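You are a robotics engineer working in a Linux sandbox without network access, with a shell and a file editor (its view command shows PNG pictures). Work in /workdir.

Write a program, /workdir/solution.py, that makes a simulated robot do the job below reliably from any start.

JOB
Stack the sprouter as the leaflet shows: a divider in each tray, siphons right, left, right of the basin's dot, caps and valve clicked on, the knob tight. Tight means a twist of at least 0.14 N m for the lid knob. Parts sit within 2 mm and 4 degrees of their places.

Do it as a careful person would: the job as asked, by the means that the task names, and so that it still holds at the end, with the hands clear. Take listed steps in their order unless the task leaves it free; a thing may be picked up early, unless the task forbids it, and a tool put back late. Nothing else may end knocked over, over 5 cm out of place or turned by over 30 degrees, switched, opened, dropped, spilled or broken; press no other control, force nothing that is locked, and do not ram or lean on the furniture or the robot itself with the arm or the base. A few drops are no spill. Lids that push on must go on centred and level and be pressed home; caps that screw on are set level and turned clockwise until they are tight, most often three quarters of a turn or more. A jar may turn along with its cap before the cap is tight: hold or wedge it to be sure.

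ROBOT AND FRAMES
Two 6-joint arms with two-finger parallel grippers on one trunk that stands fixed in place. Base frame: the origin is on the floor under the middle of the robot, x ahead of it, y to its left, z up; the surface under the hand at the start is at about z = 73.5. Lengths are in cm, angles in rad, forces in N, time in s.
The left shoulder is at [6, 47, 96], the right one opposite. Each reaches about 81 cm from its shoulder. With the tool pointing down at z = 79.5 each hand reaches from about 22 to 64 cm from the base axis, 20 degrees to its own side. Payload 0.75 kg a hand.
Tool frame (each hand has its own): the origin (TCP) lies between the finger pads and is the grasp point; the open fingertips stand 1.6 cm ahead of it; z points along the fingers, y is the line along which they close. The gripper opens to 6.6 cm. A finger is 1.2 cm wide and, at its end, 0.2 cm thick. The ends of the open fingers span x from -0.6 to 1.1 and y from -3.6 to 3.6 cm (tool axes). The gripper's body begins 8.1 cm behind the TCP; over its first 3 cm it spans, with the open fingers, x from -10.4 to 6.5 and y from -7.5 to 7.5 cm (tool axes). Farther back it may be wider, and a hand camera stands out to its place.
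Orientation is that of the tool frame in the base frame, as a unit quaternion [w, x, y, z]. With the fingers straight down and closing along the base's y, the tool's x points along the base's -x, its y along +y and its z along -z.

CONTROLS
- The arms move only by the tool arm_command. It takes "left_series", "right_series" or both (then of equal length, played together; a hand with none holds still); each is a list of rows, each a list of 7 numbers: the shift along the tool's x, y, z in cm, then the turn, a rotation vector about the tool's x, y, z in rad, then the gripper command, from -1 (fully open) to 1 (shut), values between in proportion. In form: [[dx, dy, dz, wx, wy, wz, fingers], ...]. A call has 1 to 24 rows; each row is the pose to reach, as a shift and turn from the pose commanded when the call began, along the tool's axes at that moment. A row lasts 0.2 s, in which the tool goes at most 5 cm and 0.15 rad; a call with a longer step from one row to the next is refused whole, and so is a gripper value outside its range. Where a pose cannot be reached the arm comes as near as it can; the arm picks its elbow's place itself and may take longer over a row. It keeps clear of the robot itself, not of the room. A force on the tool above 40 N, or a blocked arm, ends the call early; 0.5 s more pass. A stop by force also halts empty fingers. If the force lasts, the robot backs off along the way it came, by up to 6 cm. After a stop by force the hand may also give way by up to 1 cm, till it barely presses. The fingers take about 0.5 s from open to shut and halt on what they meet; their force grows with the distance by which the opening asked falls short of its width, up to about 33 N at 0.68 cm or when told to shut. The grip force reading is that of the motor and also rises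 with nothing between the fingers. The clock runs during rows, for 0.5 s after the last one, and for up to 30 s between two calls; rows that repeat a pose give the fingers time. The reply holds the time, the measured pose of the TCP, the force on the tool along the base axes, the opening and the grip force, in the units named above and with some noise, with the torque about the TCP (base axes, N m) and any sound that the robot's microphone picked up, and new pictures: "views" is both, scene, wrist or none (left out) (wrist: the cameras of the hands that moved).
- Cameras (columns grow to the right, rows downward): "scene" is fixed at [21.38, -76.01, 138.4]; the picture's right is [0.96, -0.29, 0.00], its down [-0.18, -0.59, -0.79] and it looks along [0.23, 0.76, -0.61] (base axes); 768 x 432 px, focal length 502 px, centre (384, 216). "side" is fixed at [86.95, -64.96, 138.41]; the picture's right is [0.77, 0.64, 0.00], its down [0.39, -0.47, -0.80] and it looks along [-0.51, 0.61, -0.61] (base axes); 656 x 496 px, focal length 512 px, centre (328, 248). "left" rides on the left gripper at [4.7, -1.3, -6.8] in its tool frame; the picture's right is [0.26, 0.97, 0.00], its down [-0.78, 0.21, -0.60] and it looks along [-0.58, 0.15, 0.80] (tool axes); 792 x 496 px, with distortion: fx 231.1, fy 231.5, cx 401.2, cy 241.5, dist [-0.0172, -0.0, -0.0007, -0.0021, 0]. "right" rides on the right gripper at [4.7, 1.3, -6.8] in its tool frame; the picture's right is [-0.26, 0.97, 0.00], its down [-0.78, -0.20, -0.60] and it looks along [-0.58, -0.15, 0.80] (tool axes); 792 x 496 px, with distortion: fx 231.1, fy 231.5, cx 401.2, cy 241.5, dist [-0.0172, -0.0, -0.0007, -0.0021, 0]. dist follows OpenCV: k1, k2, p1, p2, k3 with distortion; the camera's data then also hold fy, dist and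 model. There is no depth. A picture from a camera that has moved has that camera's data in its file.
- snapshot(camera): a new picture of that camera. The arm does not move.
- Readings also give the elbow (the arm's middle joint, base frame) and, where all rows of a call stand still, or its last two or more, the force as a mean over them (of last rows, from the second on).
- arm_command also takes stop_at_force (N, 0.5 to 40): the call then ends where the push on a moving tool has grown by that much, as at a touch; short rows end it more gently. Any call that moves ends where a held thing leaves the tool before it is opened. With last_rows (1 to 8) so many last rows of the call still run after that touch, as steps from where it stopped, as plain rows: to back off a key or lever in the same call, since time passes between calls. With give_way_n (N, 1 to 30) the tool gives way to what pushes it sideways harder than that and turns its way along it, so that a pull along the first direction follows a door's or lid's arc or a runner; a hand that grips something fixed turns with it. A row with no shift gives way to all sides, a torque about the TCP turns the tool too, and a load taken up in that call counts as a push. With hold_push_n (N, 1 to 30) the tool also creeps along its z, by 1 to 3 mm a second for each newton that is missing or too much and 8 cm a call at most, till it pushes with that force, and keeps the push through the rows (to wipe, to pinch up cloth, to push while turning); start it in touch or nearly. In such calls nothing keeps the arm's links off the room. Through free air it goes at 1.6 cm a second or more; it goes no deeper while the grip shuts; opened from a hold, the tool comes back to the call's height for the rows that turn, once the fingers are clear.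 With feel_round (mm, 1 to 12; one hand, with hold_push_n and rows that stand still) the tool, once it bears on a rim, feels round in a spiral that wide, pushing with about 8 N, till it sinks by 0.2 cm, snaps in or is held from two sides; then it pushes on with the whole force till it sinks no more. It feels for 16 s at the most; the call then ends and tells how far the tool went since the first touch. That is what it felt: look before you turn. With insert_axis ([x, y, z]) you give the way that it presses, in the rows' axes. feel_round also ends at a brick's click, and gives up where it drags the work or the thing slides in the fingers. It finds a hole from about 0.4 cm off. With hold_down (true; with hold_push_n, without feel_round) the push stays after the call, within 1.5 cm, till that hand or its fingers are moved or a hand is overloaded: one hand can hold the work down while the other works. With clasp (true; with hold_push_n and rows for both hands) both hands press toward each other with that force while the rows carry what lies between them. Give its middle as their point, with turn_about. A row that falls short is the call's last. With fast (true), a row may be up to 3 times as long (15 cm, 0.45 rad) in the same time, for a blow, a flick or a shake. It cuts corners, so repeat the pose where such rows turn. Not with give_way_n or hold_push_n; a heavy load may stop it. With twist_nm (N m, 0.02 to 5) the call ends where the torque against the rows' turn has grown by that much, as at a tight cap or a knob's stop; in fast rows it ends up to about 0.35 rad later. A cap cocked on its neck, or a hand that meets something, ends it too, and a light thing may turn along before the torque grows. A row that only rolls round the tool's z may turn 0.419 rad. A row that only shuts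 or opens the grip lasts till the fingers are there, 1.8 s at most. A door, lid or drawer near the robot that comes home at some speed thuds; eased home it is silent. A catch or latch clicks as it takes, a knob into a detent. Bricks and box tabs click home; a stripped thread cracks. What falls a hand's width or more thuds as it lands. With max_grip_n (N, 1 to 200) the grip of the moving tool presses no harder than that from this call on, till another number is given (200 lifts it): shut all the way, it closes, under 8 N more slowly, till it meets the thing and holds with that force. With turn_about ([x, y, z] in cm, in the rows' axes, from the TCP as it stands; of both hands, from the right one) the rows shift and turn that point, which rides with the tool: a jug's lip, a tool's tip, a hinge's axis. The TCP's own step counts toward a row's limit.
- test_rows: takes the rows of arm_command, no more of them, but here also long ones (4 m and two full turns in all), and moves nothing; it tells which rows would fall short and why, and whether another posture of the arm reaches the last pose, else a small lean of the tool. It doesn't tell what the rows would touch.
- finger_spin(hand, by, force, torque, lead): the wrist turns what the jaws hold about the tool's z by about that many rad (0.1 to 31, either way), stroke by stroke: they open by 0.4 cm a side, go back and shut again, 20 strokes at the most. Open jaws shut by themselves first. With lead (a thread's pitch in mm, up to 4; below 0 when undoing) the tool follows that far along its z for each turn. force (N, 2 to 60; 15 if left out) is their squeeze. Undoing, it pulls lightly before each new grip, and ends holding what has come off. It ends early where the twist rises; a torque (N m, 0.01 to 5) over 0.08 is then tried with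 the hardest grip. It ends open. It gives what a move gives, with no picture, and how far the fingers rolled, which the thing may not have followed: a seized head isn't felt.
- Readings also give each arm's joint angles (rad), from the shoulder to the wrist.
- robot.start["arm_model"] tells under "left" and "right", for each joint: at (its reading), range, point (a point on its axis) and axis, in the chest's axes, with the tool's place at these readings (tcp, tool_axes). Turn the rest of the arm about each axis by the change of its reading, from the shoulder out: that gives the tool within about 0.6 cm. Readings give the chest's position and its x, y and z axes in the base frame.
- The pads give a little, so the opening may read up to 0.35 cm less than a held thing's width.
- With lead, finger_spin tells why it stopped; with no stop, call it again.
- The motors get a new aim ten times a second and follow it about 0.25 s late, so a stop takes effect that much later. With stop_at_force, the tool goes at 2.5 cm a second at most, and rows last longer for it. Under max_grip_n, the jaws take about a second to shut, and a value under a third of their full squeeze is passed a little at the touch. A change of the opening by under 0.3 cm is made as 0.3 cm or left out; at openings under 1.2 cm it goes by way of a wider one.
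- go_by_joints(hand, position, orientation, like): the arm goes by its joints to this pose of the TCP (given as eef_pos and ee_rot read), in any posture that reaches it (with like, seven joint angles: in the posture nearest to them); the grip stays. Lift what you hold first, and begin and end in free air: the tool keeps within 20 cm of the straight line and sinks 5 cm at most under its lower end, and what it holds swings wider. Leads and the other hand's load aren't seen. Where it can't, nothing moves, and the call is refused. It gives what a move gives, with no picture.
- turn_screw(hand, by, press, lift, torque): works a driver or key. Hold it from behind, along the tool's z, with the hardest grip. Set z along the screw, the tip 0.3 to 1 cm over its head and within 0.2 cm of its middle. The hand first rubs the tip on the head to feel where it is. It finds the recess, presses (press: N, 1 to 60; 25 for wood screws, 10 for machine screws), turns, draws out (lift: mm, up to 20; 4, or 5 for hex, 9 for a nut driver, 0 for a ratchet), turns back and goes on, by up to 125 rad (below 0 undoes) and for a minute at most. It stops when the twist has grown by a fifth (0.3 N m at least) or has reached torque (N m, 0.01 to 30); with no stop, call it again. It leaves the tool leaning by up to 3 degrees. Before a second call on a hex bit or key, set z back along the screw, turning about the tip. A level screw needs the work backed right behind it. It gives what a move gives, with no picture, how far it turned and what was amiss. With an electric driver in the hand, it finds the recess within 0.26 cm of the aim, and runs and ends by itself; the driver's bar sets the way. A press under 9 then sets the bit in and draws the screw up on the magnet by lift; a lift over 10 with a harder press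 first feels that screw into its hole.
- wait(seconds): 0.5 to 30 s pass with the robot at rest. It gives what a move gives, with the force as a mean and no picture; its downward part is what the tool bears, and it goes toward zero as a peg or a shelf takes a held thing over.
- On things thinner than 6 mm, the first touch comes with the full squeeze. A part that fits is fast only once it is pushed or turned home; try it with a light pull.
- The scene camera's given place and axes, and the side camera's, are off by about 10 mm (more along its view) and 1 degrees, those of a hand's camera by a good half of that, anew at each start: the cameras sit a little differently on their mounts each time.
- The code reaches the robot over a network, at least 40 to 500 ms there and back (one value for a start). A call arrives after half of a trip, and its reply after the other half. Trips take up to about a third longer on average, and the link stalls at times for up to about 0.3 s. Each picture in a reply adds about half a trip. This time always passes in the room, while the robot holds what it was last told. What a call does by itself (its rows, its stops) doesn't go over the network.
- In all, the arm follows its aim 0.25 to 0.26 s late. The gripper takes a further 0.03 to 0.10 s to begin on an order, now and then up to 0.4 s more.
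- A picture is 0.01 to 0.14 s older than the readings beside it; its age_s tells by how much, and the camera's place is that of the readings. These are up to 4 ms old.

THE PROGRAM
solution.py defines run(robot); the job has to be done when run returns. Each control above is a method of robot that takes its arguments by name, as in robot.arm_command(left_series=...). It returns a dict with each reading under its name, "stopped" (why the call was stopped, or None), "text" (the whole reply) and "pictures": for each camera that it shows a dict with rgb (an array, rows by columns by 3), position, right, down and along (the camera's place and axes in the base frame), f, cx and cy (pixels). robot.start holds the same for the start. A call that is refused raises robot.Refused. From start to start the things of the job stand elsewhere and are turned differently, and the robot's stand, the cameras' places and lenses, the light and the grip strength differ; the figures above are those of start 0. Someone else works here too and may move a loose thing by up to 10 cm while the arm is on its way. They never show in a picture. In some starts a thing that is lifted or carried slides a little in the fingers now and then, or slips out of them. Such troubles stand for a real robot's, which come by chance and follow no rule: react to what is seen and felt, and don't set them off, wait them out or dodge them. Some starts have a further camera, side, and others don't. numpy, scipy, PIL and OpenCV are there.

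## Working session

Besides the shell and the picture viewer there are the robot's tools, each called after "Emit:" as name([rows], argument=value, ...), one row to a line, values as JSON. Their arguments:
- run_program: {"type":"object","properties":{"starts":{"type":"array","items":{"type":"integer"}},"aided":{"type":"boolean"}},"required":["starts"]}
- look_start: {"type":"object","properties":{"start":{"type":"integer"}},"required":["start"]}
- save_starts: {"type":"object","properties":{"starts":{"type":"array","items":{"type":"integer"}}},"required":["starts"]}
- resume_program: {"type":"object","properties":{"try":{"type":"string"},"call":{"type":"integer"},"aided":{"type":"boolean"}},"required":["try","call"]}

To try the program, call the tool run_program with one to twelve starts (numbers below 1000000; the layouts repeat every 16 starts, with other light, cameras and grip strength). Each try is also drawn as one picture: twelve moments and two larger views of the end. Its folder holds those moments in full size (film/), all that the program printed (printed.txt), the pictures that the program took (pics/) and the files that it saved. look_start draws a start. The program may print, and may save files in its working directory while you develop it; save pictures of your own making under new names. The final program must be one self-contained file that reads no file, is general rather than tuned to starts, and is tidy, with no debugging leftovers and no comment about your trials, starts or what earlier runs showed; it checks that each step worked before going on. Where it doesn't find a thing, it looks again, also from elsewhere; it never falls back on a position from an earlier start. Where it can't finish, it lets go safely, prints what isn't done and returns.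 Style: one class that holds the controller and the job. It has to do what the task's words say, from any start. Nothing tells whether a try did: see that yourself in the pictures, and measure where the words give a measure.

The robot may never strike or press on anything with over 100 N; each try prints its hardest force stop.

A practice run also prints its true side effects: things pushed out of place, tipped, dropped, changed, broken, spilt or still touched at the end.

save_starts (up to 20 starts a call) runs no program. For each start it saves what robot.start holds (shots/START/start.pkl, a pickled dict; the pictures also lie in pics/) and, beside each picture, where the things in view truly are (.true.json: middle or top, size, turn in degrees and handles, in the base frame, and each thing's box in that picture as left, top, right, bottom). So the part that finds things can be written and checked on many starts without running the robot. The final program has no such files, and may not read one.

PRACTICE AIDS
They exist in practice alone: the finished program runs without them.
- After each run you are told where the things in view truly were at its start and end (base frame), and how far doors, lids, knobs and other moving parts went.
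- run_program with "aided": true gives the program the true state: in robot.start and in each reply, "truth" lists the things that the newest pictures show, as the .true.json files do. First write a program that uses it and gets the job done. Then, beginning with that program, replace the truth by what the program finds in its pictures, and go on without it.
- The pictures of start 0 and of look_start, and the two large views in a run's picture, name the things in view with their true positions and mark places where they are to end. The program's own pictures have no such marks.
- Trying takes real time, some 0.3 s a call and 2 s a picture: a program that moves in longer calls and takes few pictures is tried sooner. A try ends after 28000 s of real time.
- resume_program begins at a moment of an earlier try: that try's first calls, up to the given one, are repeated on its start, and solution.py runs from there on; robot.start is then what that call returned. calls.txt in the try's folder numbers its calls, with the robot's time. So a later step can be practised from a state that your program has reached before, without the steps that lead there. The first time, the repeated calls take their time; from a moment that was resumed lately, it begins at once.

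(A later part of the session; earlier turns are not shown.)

Emit:
run_program(starts=[216,218,220,221], aided=false)

```text
start 216: the program ran to its end; ended at 1337 s after 559 calls; force stops 0; side effects: none; picture: runs/037_start216/film.png
truly, at the start (base frame, cm): sprouter basin middle [52.5, 8.9, 75.5], turned -92.0 degrees; seed tray middle [45.1, 31.4, 76.3], turned -77.0 degrees; tray divider middle [55.4, -22.3, 75.6], turned -86.0 degrees; seed tray middle [41.8, 45.7, 76.3], turned -77.0 degrees; tray divider middle [55.6, -25.8, 75.6], turned -86.0 degrees; seed tray middle [59.7, 34.9, 76.3], turned -77.0 degrees; tray divider middle [55.9, -29.3, 75.6], turned -86.0 degrees; water tank middle [58.4, 54.6, 76.8], turned 153.0 degrees; sprouter lid middle [59.4, -7.0, 76.1], turned 110.0 degrees; siphon cap middle [43.8, -6.8, 75.3], turned 5.0 degrees; siphon cap middle [43.8, -14.6, 75.5], turned -86.0 degrees; siphon cap middle [44.2, -19.6, 75.5], turned -86.0 degrees; drip valve middle [33.4, -15.8, 75.5], turned -151.0 degrees; lid knob middle [38.6, -19.4, 75.9], turned -112.0 degrees; sprouter parts board middle [48.6, -19.3, 74.4], turned -86.0 degrees; sprouter parts board middle [50.7, 40.3, 74.0], turned -77.0 degrees
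truly, at the end (base frame, cm): sprouter basin middle [37.6, 3.5, 75.5], turned -89.0 degrees; seed tray middle [37.6, 3.6, 78.8], turned -89.0 degrees; tray divider middle [37.7, 3.6, 78.7], turned -89.0 degrees; seed tray middle [37.7, 3.6, 85.0], turned -89.0 degrees; tray divider middle [37.7, 3.7, 81.8], turned -89.0 degrees; seed tray middle [37.7, 3.6, 81.9], turned 91.0 degrees; tray divider middle [37.7, 3.6, 84.9], turned -89.0 degrees; water tank middle [37.7, 3.7, 88.6], turned 91.0 degrees; sprouter lid middle [37.7, 3.7, 92.0], turned 180.0 degrees; siphon cap middle [37.7, 0.8, 84.8], turned -80.0 degrees; siphon cap middle [37.7, 0.8, 78.6], turned 66.0 degrees; siphon cap middle [37.6, 6.4, 81.7], turned 153.0 degrees; drip valve middle [37.7, 3.7, 88.3], turned 133.0 degrees; lid knob middle [37.7, 3.7, 94.1], turned 73.0 degrees; sprouter parts board middle [50.7, 40.3, 74.0], turned -77.0 degrees; sprouter parts board middle [48.6, -19.3, 74.4], turned -86.0 degrees
Mishap: the basin is not where it was
Mishap: the cap is not where it was

start 218: the program ran to its end; ended at 1415 s after 600 calls; force stops 0; side effects: none; picture: runs/037_start218/film.png
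truly, at the start (base frame, cm): sprouter basin middle [48.5, -0.9, 75.5], turned -117.0 degrees; seed tray middle [39.3, 18.7, 76.3], turned -81.0 degrees; tray divider middle [50.0, -36.7, 75.6], turned -92.0 degrees; seed tray middle [39.1, 38.5, 76.3], turned -84.0 degrees; tray divider middle [49.9, -40.2, 75.6], turned -92.0 degrees; seed tray middle [54.1, 21.0, 76.3], turned -81.0 degrees; tray divider middle [49.8, -43.7, 75.6], turned -92.0 degrees; water tank middle [54.7, 37.3, 76.8], turned 124.0 degrees; sprouter lid middle [48.2, -26.6, 76.1], turned -174.0 degrees; siphon cap middle [38.4, -20.5, 75.3], turned 42.0 degrees; siphon cap middle [38.3, -28.3, 75.3], turned -96.0 degrees; siphon cap middle [39.1, -32.9, 75.5], turned -92.0 degrees; drip valve middle [34.4, -20.9, 75.5], turned -44.0 degrees; lid knob middle [29.6, -34.2, 75.9], turned 85.0 degrees; sprouter parts board middle [43.6, -33.0, 74.4], turned -92.0 degrees; sprouter parts board middle [45.5, 27.1, 74.0], turned -81.0 degrees
truly, at the end (base frame, cm): sprouter basin middle [32.1, -1.7, 75.5], turned -91.0 degrees; seed tray middle [32.2, -1.7, 78.8], turned -91.0 degrees; tray divider middle [32.2, -1.7, 78.7], turned 89.0 degrees; seed tray middle [32.3, -1.6, 85.0], turned -91.0 degrees; tray divider middle [32.3, -1.7, 81.8], turned 89.0 degrees; seed tray middle [32.2, -1.7, 81.9], turned 89.0 degrees; tray divider middle [32.3, -1.6, 84.9], turned 89.0 degrees; water tank middle [32.3, -1.6, 88.6], turned 89.0 degrees; sprouter lid middle [32.3, -1.6, 92.0], turned -92.0 degrees; siphon cap middle [32.2, -4.4, 84.8], turned -84.0 degrees; siphon cap middle [32.2, -4.5, 78.6], turned 62.0 degrees; drip valve middle [32.3, -1.6, 88.3], turned -20.0 degrees; lid knob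 middle [32.3, -1.6, 94.1], turned -126.0 degrees; sprouter parts board middle [43.6, -33.1, 74.4], turned -92.0 degrees; sprouter parts board middle [45.5, 27.1, 74.0], turned -81.0 degrees
Mishap: the basin is not where it was
Mishap: the cap is not where it was
Mishap: the valve is not where it was
Mishap: the arm was stopped
Mishap: the lid is not where it was
Mishap: the arm was stopped
Mishap: the lid is not where it was

start 220: the program ran to its end; ended at 1299 s after 509 calls; force stops 0; side effects: none; picture: runs/037_start220/film.png
truly, at the start (base frame, cm): sprouter basin middle [48.5, 2.2, 75.5], turned -86.0 degrees; seed tray middle [40.1, 25.9, 76.3], turned -88.0 degrees; tray divider middle [52.3, -33.0, 75.6], turned -87.0 degrees; seed tray middle [39.3, 44.1, 76.3], turned 126.0 degrees; tray divider middle [52.5, -36.5, 75.6], turned -87.0 degrees; seed tray middle [55.1, 26.4, 76.3], turned -88.0 degrees; tray divider middle [52.7, -40.0, 75.6], turned -87.0 degrees; water tank middle [62.9, 42.0, 76.7], turned 162.0 degrees; sprouter lid middle [55.2, -22.4, 76.1], turned 82.0 degrees; siphon cap middle [40.5, -20.2, 75.5], turned -87.0 degrees; siphon cap middle [40.8, -25.2, 75.5], turned -87.0 degrees; siphon cap middle [41.1, -30.2, 75.5], turned -87.0 degrees; drip valve middle [27.4, -25.3, 74.5], turned -180.0 degrees; lid knob middle [38.1, -37.8, 75.9], turned 59.0 degrees; sprouter parts board middle [45.6, -29.9, 74.4], turned -87.0 degrees; sprouter parts board middle [47.3, 33.4, 74.0], turned -88.0 degrees
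truly, at the end (base frame, cm): sprouter basin middle [33.4, -1.5, 75.5], turned -88.0 degrees; seed tray middle [33.5, -1.5, 78.8], turned -88.0 degrees; tray divider middle [33.5, -1.5, 78.7], turned 92.0 degrees; seed tray middle [33.6, -1.4, 85.0], turned -89.0 degrees; tray divider middle [33.5, -1.4, 81.8], turned 91.0 degrees; seed tray middle [33.5, -1.4, 81.9], turned 91.0 degrees; tray divider middle [33.6, -1.4, 84.9], turned 91.0 degrees; water tank middle [33.6, -1.3, 88.6], turned 91.0 degrees; sprouter lid middle [33.6, -1.3, 92.0], turned 91.0 degrees; siphon cap middle [33.6, -4.3, 78.6], turned -115.0 degrees; siphon cap middle [33.5, 1.4, 81.7], turned 64.0 degrees; drip valve middle [33.6, -1.3, 88.3], turned -62.0 degrees; lid knob middle [33.6, -1.3, 94.1], turned -143.0 degrees; sprouter parts board middle [47.3, 33.4, 74.0], turned -88.0 degrees; sprouter parts board middle [45.6, -29.9, 74.4], turned -87.0 degrees

start 221: the program ran to its end; ended at 1210 s after 553 calls; force stops 0; side effects: none; picture: runs/037_start221/film.png
truly, at the start (base frame, cm): sprouter basin middle [49.2, 14.8, 75.5], turned -93.0 degrees; seed tray middle [38.1, 38.8, 76.3], turned -99.0 degrees; tray divider middle [52.1, -21.2, 75.6], turned -92.0 degrees; seed tray middle [40.4, 61.3, 76.1], turned -158.0 degrees; tray divider middle [52.0, -24.7, 75.6], turned -92.0 degrees; seed tray middle [52.9, 36.4, 76.3], turned -99.0 degrees; tray divider middle [51.9, -28.2, 75.6], turned -92.0 degrees; water tank middle [60.2, 56.1, 76.8], turned -14.0 degrees; sprouter lid middle [52.4, -1.8, 75.9], turned -13.0 degrees; siphon cap middle [41.5, -7.3, 75.5], turned -92.0 degrees; siphon cap middle [41.0, -13.9, 75.3], turned 179.0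 degrees; siphon cap middle [41.2, -17.3, 75.5], turned -92.0 degrees; drip valve middle [37.0, -10.2, 75.5], turned 91.0 degrees; lid knob middle [35.6, -25.1, 75.9], turned -89.0 degrees; sprouter parts board middle [46.6, 44.8, 74.0], turned -99.0 degrees; sprouter leaflet middle [77.2, 17.9, 86.8], turned -90.0 degrees
truly, at the end (base frame, cm): sprouter basin middle [32.6, 4.9, 75.5], turned -89.0 degrees; seed tray middle [32.7, 4.9, 78.8], turned -89.0 degrees; tray divider middle [32.7, 4.9, 78.7], turned -89.0 degrees; seed tray middle [32.7, 5.0, 85.0], turned -89.0 degrees; tray divider middle [32.7, 5.0, 81.8], turned -89.0 degrees; seed tray middle [32.7, 4.9, 81.9], turned 91.0 degrees; tray divider middle [32.8, 5.0, 84.9], turned -89.0 degrees; water tank middle [32.7, 5.0, 88.6], turned 91.0 degrees; sprouter lid middle [32.8, 5.0, 92.0], turned -90.0 degrees; siphon cap middle [32.7, 2.1, 78.6], turned -1.0 degrees; siphon cap middle [32.8, 2.2, 84.8], turned -58.0 degrees; siphon cap middle [32.6, 7.7, 81.7], turned 154.0 degrees; drip valve middle [32.8, 5.0, 88.3], turned 42.0 degrees; lid knob middle [32.8, 5.0, 94.1], turned 151.0 degrees; sprouter parts board middle [46.6, 44.8, 74.0], turned -99.0 degrees; sprouter parts board middle [45.8, -17.4, 74.4], turned -92.0 degrees
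Mishap: the basin is not where it was
Mishap: the cap is not where it was
```

```bash
cd /workdir && cmp solution.py fin/solution_v33.txt && echo SAME; for s in 218 220; do echo "== $s"; cat runs/037_start$s/printed.txt; ls runs/037_start$s/pics | grep png | tr '\n' ' '; echo; done; awk '$4!="arm_command"' runs/037_start218/calls.txt; ls dev
```

```text
SAME
== 218
Mishap: the basin is not where it was
Mishap: the cap is not where it was
Mishap: the valve is not where it was
Mishap: the arm was stopped
Mishap: the lid is not where it was
Mishap: the arm was stopped
Mishap: the lid is not where it was
000_left.png 000_right.png 000_scene.png 000_side.png 003_left.png 005_left.png 006_left.png 007_left.png 009_left.png 010_left.png 013_right.png 014_right.png 015_right.png 017_right.png 018_right.png 019_right.png 022_left.png 025_left.png 027_left.png 028_left.png 031_left.png 034_left.png 036_left.png 040_right.png 042_right.png 043_right.png 045_right.png 048_right.png 051_right.png 052_right.png 058_right.png 059_right.png 061_right.png 067_right.png 068_right.png 069_right.png 074_right.png 075_right.png 077_right.png 091_right.png 092_right.png 094_right.png 095_right.png 096_right.png 098_right.png 100_right.png 103_right.png 106_right.png 113_right.png 115_right.png 117_right.png 118_right.png 119_right.png 122_right.png 123_right.png 124_right.png 125_right.png 127_right.png 135_right.png 137_right.png 144_right.png 147_right.png 149_right.png 150_right.png 153_right.png 154_right.png 155_right.png 156_right.png 158_right.png 161_right.png 162_right.png 164_right.png 171_right.png 173_right.png 182_left.png 183_left.png 185_left.png 192_left.png 194_left.png 195_left.png 197_left.png 204_left.png 205_left.png 209_right.png 210_right.png 213_right.png 220_right.png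 221_right.png 222_right.png 224_right.png 236_right.png 237_right.png 239_right.png 247_right.png 249_right.png 250_right.png 252_right.png 260_right.png 261_right.png 264_left.png 265_left.png 267_left.png 271_left.png 273_left.png 274_left.png 276_left.png 282_left.png 284_left.png 288_right.png 289_right.png 291_right.png 296_right.png 299_right.png 300_right.png 302_right.png 315_right.png 316_right.png 319_right.png 324_right.png 326_right.png 327_right.png 329_right.png 338_right.png 339_right.png 343_left.png 344_left.png 346_left.png 351_left.png 354_left.png 355_left.png 357_left.png 364_left.png 365_left.png 370_right.png 371_right.png 373_right.png 378_right.png 380_right.png 381_right.png 383_right.png 397_right.png 398_right.png 400_right.png 406_right.png 408_right.png 409_right.png 411_right.png 419_right.png 420_right.png 423_left.png 424_left.png 426_left.png 431_left.png 433_left.png 435_left.png 437_left.png 443_left.png 444_left.png 448_right.png 449_right.png 451_right.png 455_right.png 456_right.png 458_right.png 460_right.png 469_right.png 470_right.png 472_right.png 476_right.png 479_right.png 480_right.png 481_right.png 483_right.png 484_right.png 486_right.png 491_right.png 495_right.png 496_right.png 497_right.png 498_right.png 499_right.png 501_right.png 505_right.png 508_right.png 509_right.png 511_right.png 517_right.png 518_right.png 520_right.png 521_right.png 523_right.png 530_right.png 532_right.png 533_right.png 536_right.png 545_right.png 546_right.png 547_right.png 548_right.png 550_right.png 566_right.png 579_right.png 592_right.png 608_right.png 621_right.png 631_right.png 656_right.png 657_right.png 
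== 220
000_left.png 000_right.png 000_scene.png 000_side.png 003_left.png 005_left.png 006_left.png 007_left.png 009_left.png 010_left.png 013_right.png 014_right.png 015_right.png 017_right.png 018_right.png 020_right.png 023_left.png 026_left.png 027_left.png 029_left.png 030_left.png 034_left.png 035_left.png 039_right.png 041_right.png 042_right.png 044_right.png 047_right.png 050_right.png 051_right.png 057_left.png 058_left.png 061_left.png 075_left.png 077_left.png 081_right.png 082_right.png 085_right.png 086_right.png 088_right.png 092_right.png 094_right.png 104_left.png 105_left.png 108_left.png 112_left.png 115_left.png 116_left.png 118_left.png 126_left.png 127_left.png 132_right.png 133_right.png 135_right.png 140_right.png 141_right.png 142_right.png 144_right.png 159_right.png 160_right.png 162_right.png 170_right.png 172_right.png 173_right.png 176_right.png 188_right.png 189_right.png 192_left.png 193_left.png 195_left.png 200_left.png 202_left.png 203_left.png 205_left.png 212_left.png 213_left.png 218_right.png 219_right.png 221_right.png 228_right.png 231_right.png 232_right.png 234_right.png 247_right.png 248_right.png 250_right.png 253_right.png 255_right.png 257_right.png 259_right.png 268_right.png 269_right.png 273_left.png 274_left.png 276_left.png 283_left.png 287_left.png 288_left.png 290_left.png 297_left.png 298_left.png 303_right.png 304_right.png 306_right.png 311_right.png 312_right.png 313_right.png 315_right.png 327_right.png 328_right.png 330_right.png 333_right.png 335_right.png 337_right.png 339_right.png 349_right.png 350_right.png 355_left.png 356_left.png 358_left.png 362_left.png 364_left.png 365_left.png 367_left.png 372_left.png 373_left.png 378_right.png 379_right.png 381_right.png 387_right.png 388_right.png 389_right.png 391_right.png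 404_right.png 405_right.png 407_right.png 412_right.png 413_right.png 414_right.png 417_right.png 424_right.png 425_right.png 426_right.png 427_right.png 429_right.png 436_right.png 439_right.png 440_right.png 442_right.png 453_right.png 454_right.png 457_right.png 458_right.png 461_right.png 473_right.png 488_right.png 501_right.png 514_right.png 530_right.png 543_right.png 562_right.png 563_right.png 
1 2.3 s go_by_joints
2 4.0 s go_by_joints
424 1000.0 s go_by_joints
439 1035.6 s go_by_joints
570 1366.6 s go_by_joints
base0.py
base1.py
build.sh
cal0.pkl
cal1.pkl
cal11.pkl
cal2.pkl
cal3.pkl
cal5.pkl
cal6.pkl
cal8.pkl
dry.py
dv.py
ed.py
et.py
full.py
geo.py
grp.py
harness.py
ins.py
lay.py
lg.py
maps.pkl
mont.py
mv.py
off.py
sheet.py
sl.py
stock_020_start2.pkl
stock_020_start3.pkl
stock_020_start4.pkl
stock_020_start5.pkl
stock_020_start7.pkl
stock_022_start11.pkl
stock_022_start12.pkl
stock_022_start13.pkl
stock_023_start16.pkl
stock_023_start17.pkl
stock_023_start22.pkl
stock_023_start24.pkl
stock_023_start25.pkl
stock_023_start26.pkl
stock_023_start27.pkl
stock_023_start29.pkl
stock_023_start30.pkl
stock_023_start31.pkl
sup.py
sv.py
t1.py
t10.py
t11.py
t12.py
t13.py
t14.py
t15.py
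t16.py
t17.py
t18.py
t19.py
t2.pkl
t2.py
t20.py
t21.py
t22.py
t23.py
t24.py
t25.py
t26.py
t27.py
t28.py
t29.py
t3.py
t30.py
t31.py
t4.py
t40.py
t41.py
t42.py
t43.py
t44.py
t45.py
t46.py
t47.py
t48.py
t49.py
t5.py
t50.py
t51.py
t52.py
t53.py
t54.py
t55.py
t56.py
t57.py
t58.py
t59.py
t6.pkl
t6.py
t60.py
t61.py
t62.py
t63.py
t64.py
t65.py
t66.py
t67.py
t68.py
t69.py
t7.py
t8.py
t9.py
tp.py
x.sh
zoom.py
```

View /workdir/runs/037_start218/film.png

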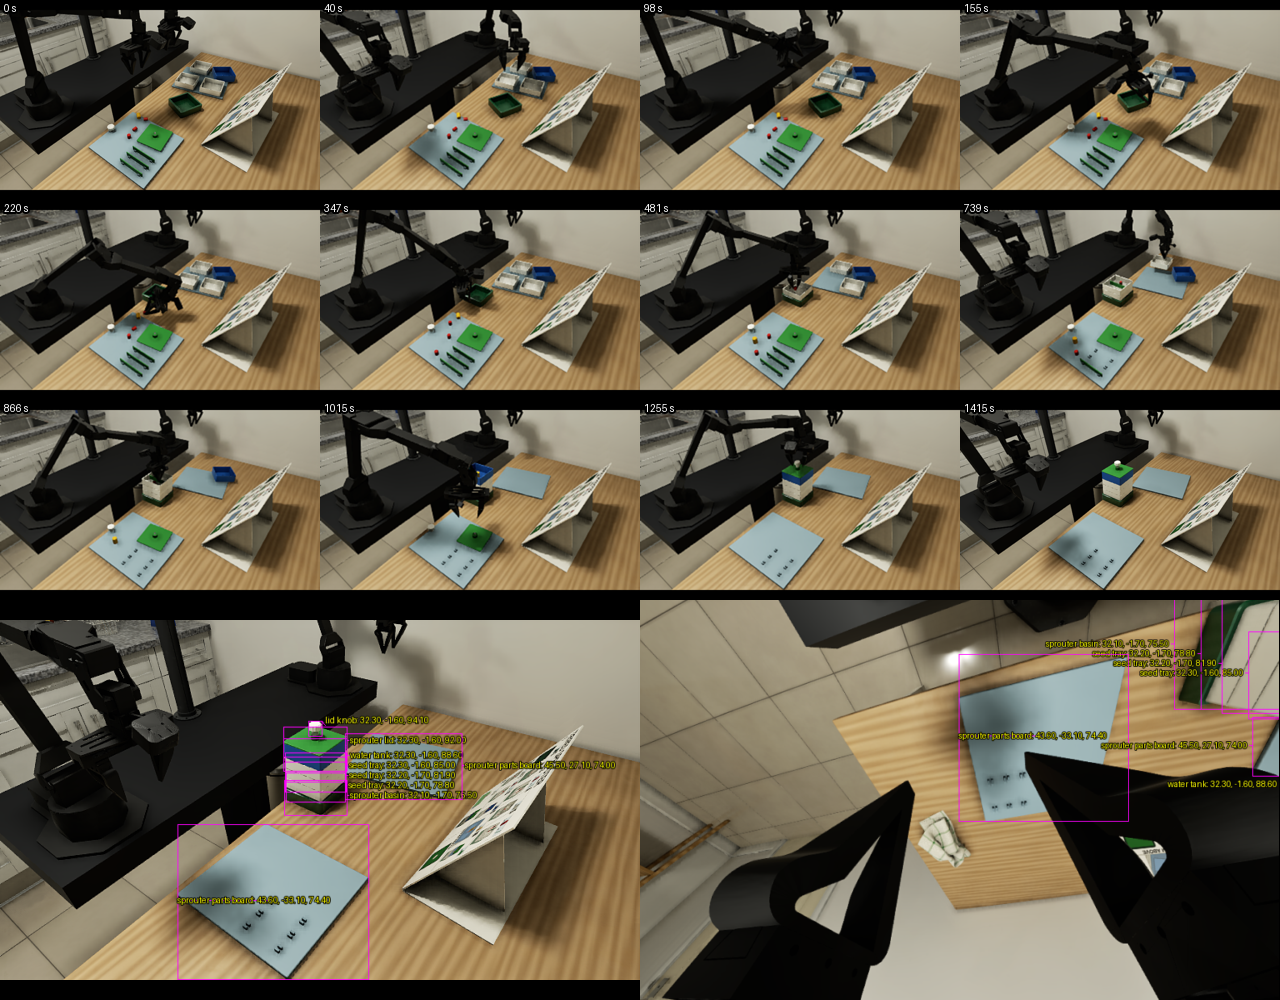

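View /workdir/runs/037_start220/film.png

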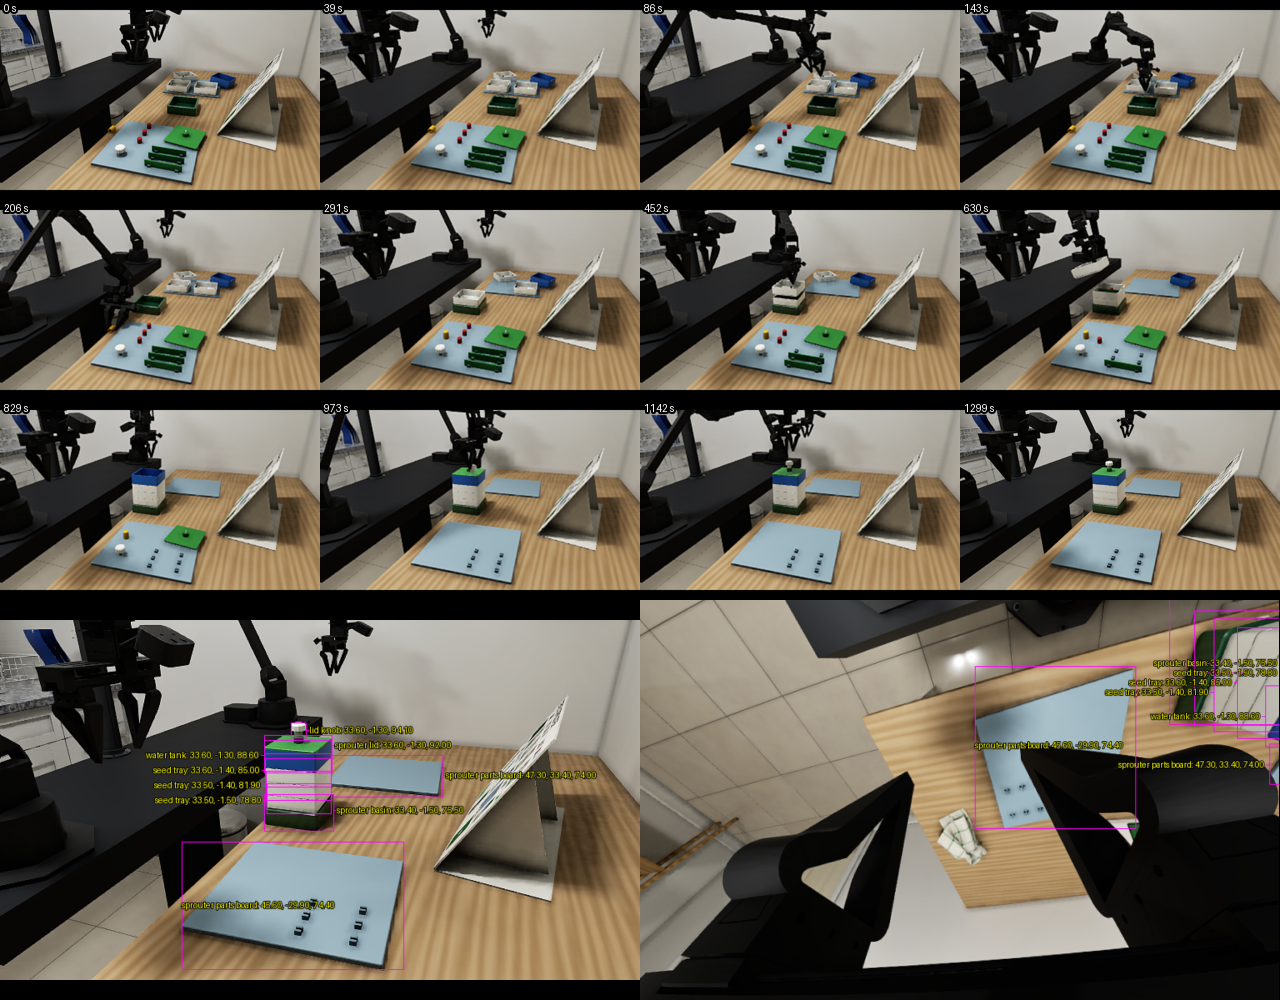

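```bash
cd /workdir && python3 - <<'E'
import cv2, numpy as np
def sheet(items,out,cols=3,size=(594,372)):
    ims=[]
    for s,n in items:
        im=cv2.resize(cv2.imread(f'runs/037_start{s}/pics/{n}.png'),size)
        cv2.putText(im,f'{s} {n}',(8,24),cv2.FONT_HERSHEY_SIMPLEX,.7,(0,0,255),2)
        ims.append(im)
    while len(ims)%cols: ims.append(np.zeros_like(ims[0]))
    cv2.imwrite(out,np.vstack([np.hstack(ims[i:i+cols]) for i in range(0,len(ims),cols)]))
sheet([(218,'261_right'),(218,'339_right'),(218,'420_right'),(220,'189_right'),(220,'269_right'),(220,'350_right')],'/tmp/caps.png')
sheet([(218,n+'_right') for n in '469 470 472 476 479 480 481 483 484 486 491 495 496 497 498 499 501 505 508 509'.split()],'/tmp/stops.png',4,(475,298))
E
sed -n '412,460p' runs/037_start218/calls.txt | awk '{printf "%s:%s%s ", $1, $2, ($4=="arm_command"?"":"J")}'; echo; sed -n 1370,1408p solution.py; sed -n 1734,1788p solution.py; sed -n 769,778p solution.py
```

```text
412:977.1 413:978.4 414:979.9 415:982.3 416:986.5 417:988.2 418:989.7 419:991.6 420:993.6 421:995.0 422:996.5 423:998.9 424:1000.0J 425:1004.7 426:1007.6 427:1011.4 428:1014.8 429:1018.1 430:1019.8 431:1021.3 432:1023.2 433:1025.3 434:1026.6 435:1027.9 436:1029.5 437:1031.6 438:1034.6 439:1035.6J 440:1040.3 441:1043.1 442:1046.8 443:1050.2 444:1052.8 445:1054.9 446:1057.4 447:1059.1 448:1061.2 449:1062.5 450:1064.0 451:1066.2 452:1071.2 453:1072.3 454:1074.6 455:1077.3 456:1079.3 457:1080.7 458:1082.9 459:1084.2 460:1085.7 
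    def lift(self, hand):
        part = self.held[hand]
        gripped = part.in_hand
        self.rise(hand, 4, look=True)
        self.check_hold(hand)
        if part.kind in TIERS and part.in_hand[2, 3] - gripped[2, 3] > 1:
            raise Mishap(f'the {part.kind} has slid too far in the fingers')

    def check_grip(self, hand):
        """Makes sure that the part is still between the fingers."""
        part = self.held[hand]
        if self.opening(hand) < max(.1, part.width - .5):
            part.pose, self.held[hand] = frame((self.pose(hand) @ part.in_hand)[:3, 3] * [1, 1, 0]), None
            raise self.miss(part)

    def check_hold(self, hand):
        """Measures, in the last move's picture, how the part sits between the fingers."""
        self.check_grip(hand)
        part, view = self.held[hand], self.view(hand)
        view.load = None
        self.place_view(view)
        if part.kind in ROUND:
            view.clear |= np.uint8(cv2.dilate(self.layer(view, KINDS[part.kind].colour, True), np.ones((9, 9))))
        spread = [.15, .003, .2, .001, .03, .01 if part.kind == 'lid' else .001]
        fits = [(self.fit(part.kind, view.tool @ raised(part.in_hand, slip), [view], spread, HELD_EDGES.get(part.kind),
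                          axes=view.tool[:3, :3]), odds) for slip, odds in SLIPS[:2 if part.kind in ROUND else 3]]
        found = max(fits, key=lambda fit: fit[0].support * fit[1])[0]
        if found.support > .5 * KINDS[part.kind].crisp:
            part.in_hand = inv(view.tool) @ found.pose

    def let_go(self, hand):
        """Eases the arm, opens the fingers a little and draws them up."""
        part, self.held[hand] = self.held[hand], None
        part.pose = self.pose(hand) @ part.in_hand
        self.drive(hand, self.joints(hand), free=False)
        self.set_fingers(hand, self.opening(hand) + 1.2)
        self.rise(hand, 5, free=False)

    def set_down(self, hand, goal):
    def recover(self):
        """After a mishap: draws the hands up, puts back what they hold, and finds what was lost."""
        for hand in HANDS:
            if self.held[hand]:
                self.check_grip(hand)
                self.set_down(hand, self.held[hand].pose)
            elif self.gap(hand, self.pose(hand), self.opening(hand)) < 1.5:
                self.set_fingers(hand, min(FULL_OPENING, self.opening(hand) + .6))
                self.rise(hand, 5, free=False)
        while self.lost:
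            self.search(self.lost[0])

    def advance(self):
        """Does the next step of the job."""
        self.recover()
        if not self.parts:
            self.take_stock(*self.calibrate())
        elif not self.stack:
            self.slide_basin()
        elif len(self.stack) <= len(STEPS):
            self.add(*STEPS[len(self.stack) - 1])
        else:
            self.tighten()

    def attempt(self, step, *arguments):
        """Does a step and notes where it fails; a ValueError stands for a fit or a choice that came up empty."""
        try:
            step(*arguments)
        except (Mishap, ValueError, self.robot.Refused) as mishap:
            print('Mishap:', mishap)
            self.failures.append(len(self.stack))

    def work(self):
        """Goes through the steps; after a mishap, a step is done again."""
        while not self.tight and self.failures.count(len(self.stack)) < TRIES:
            self.attempt(self.advance)

    def withdraw(self):
        """Puts down what the hands still hold, and takes them clear of the table."""
        self.lost = []
        self.attempt(self.recover)
        for hand in HANDS:
            self.attempt(self.park, hand)

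    def left_to_do(self):
        steps = ['place the basin', *(f'add a {kind}' for kind, _, _ in STEPS)][len(self.stack):]
        return steps + ['tighten the knob'] * (not self.tight)


def run(robot):
    sprouter = Sprouter(robot)
    sprouter.work()
    sprouter.withdraw()
    if not sprouter.tight:
        print('Not done:', ', '.join(sprouter.left_to_do()))
    def note(self, reply):
        """Takes over the readings of a reply."""
        self.reply = reply
        self.heard += ''.join(line for line in reply['text'].splitlines() if line.startswith('heard'))
        for hand in HANDS:
            w, x, y, z = reply[hand + '_ee_rot']
            self.read[hand] = frame(reply[hand + '_eef_pos'], Rotation.from_quat([x, y, z, w]).as_matrix())
        return reply

    def pose(self, hand):
```

View /tmp/caps.png

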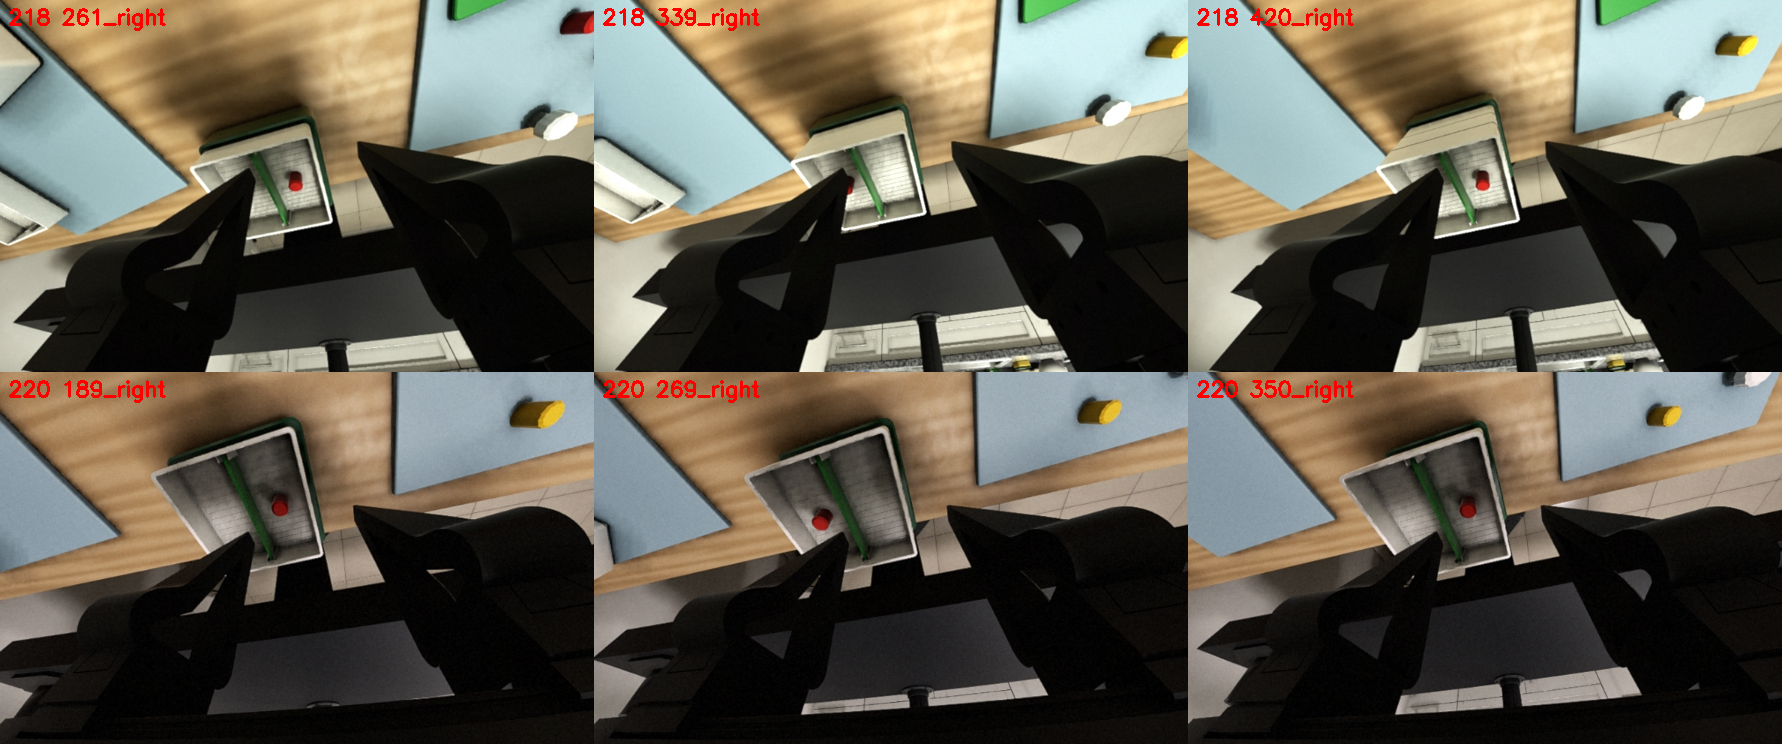

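View /tmp/stops.png

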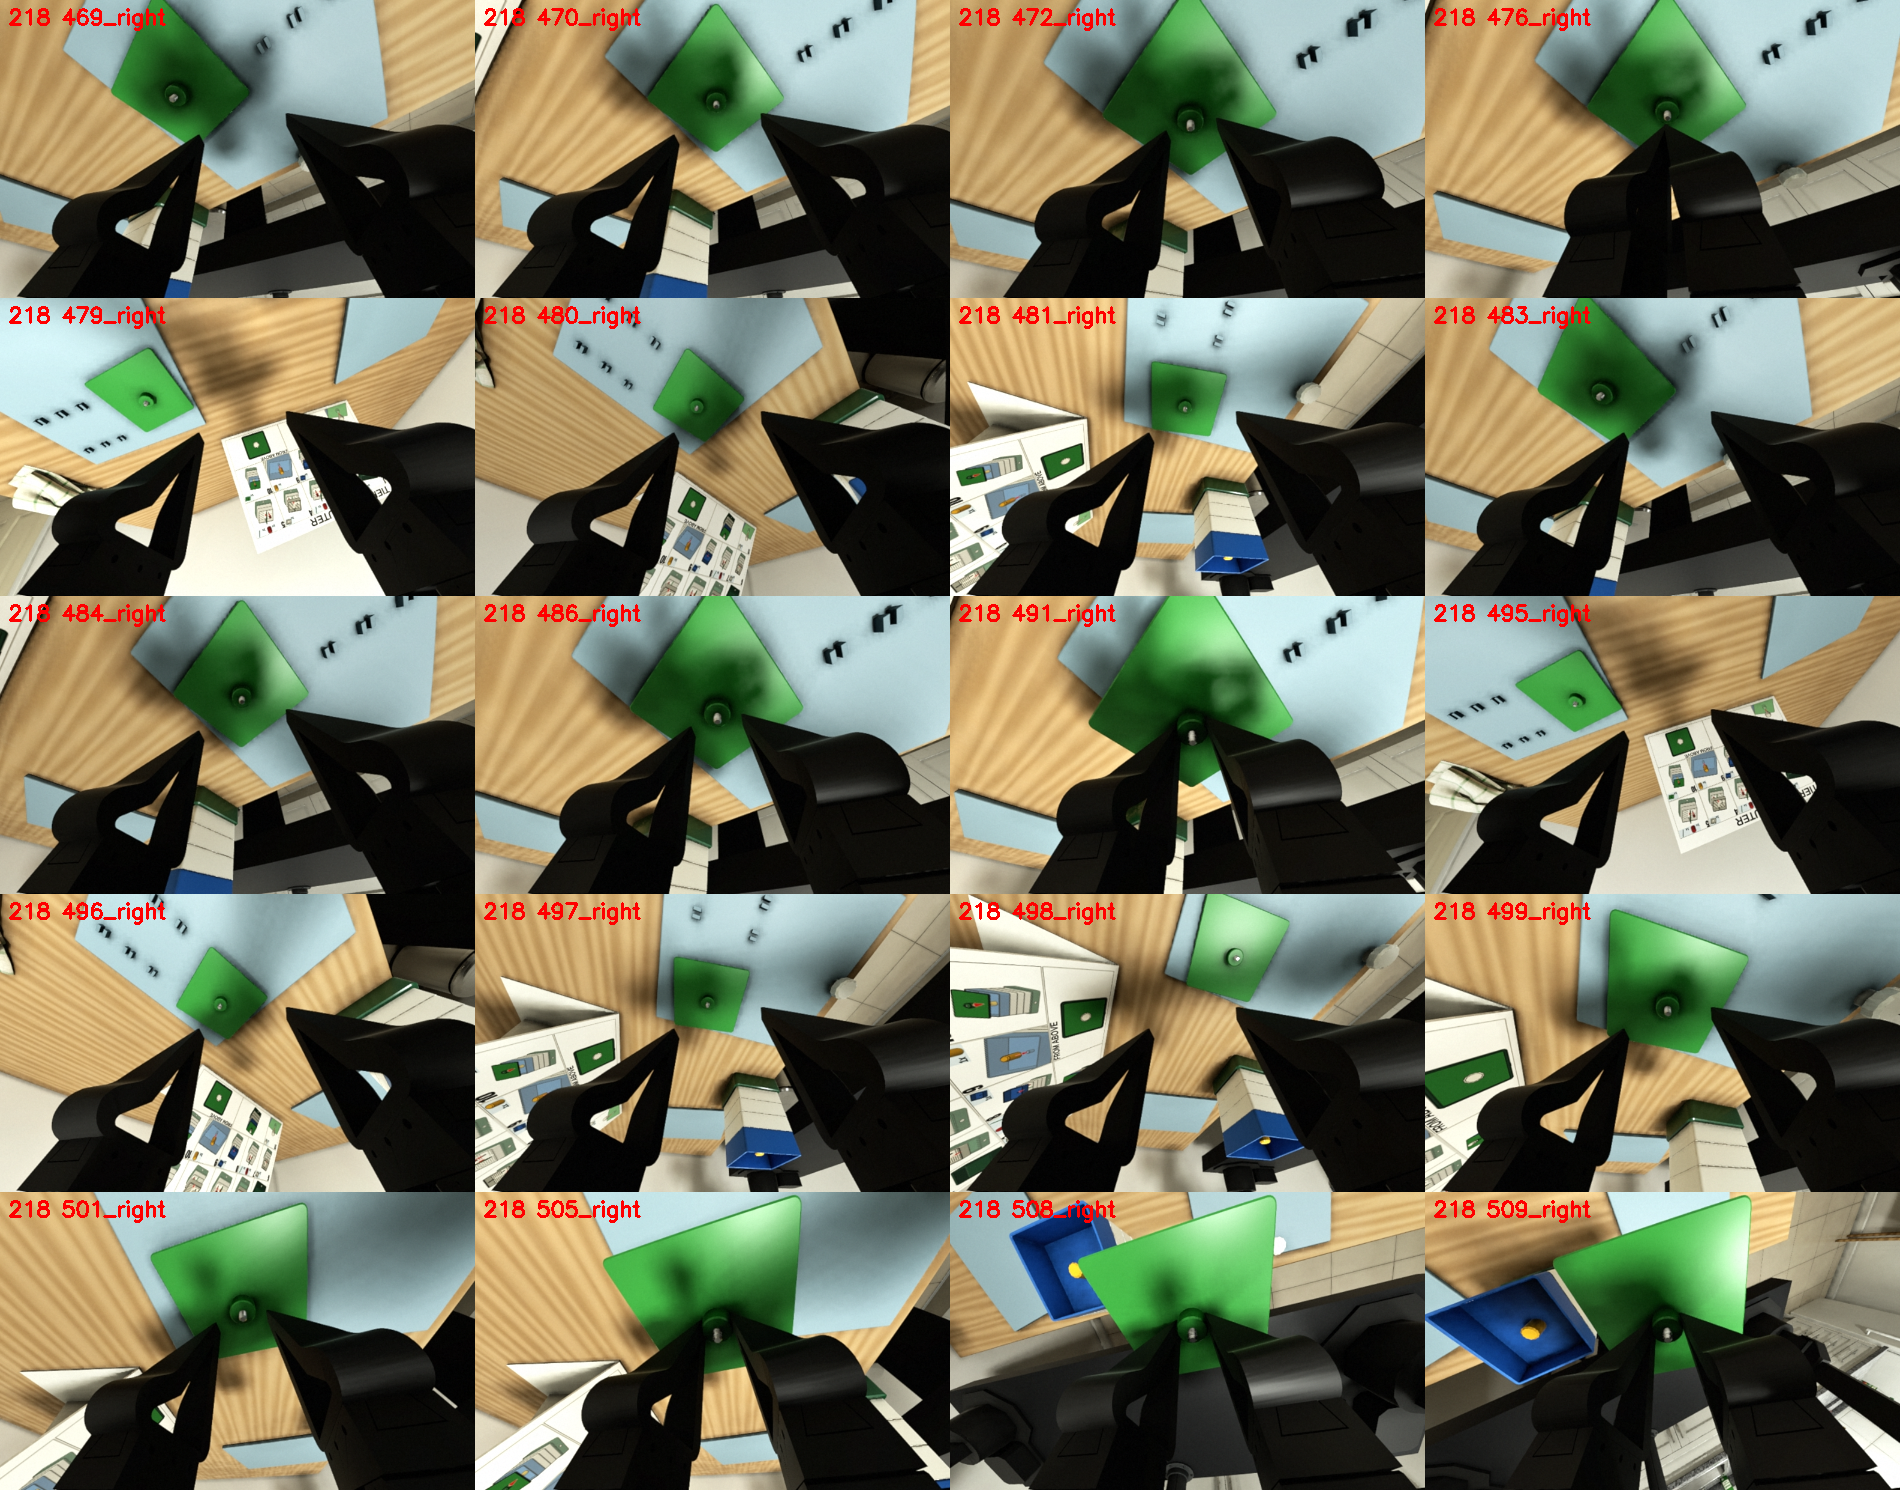

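```bash
cd /workdir && python3 - <<'E'
import cv2, numpy as np, glob, os
def sheet(s,lo,hi,out,cols=5,size=(380,238)):
    ims=[]
    for f in sorted(glob.glob(f'runs/037_start{s}/pics/*.png')):
        n=os.path.basename(f)[:-4]
        if lo<=int(n[:3])<=hi:
            im=cv2.resize(cv2.imread(f),size,interpolation=cv2.INTER_AREA)
            cv2.putText(im,f'{s} {n}',(6,18),cv2.FONT_HERSHEY_SIMPLEX,.55,(0,0,255),2)
            ims.append(im)
    while len(ims)%cols: ims.append(np.zeros_like(ims[0]))
    cv2.imwrite(out,np.vstack([np.hstack(ims[i:i+cols]) for i in range(0,len(ims),cols)]))
    print(s,len(ims))
sheet(218,58,173,'/tmp/m218.png')
sheet(216,55,165,'/tmp/m216.png')
sheet(221,55,165,'/tmp/m221.png')
E
```

```text
218 45
216 40
221 40
```

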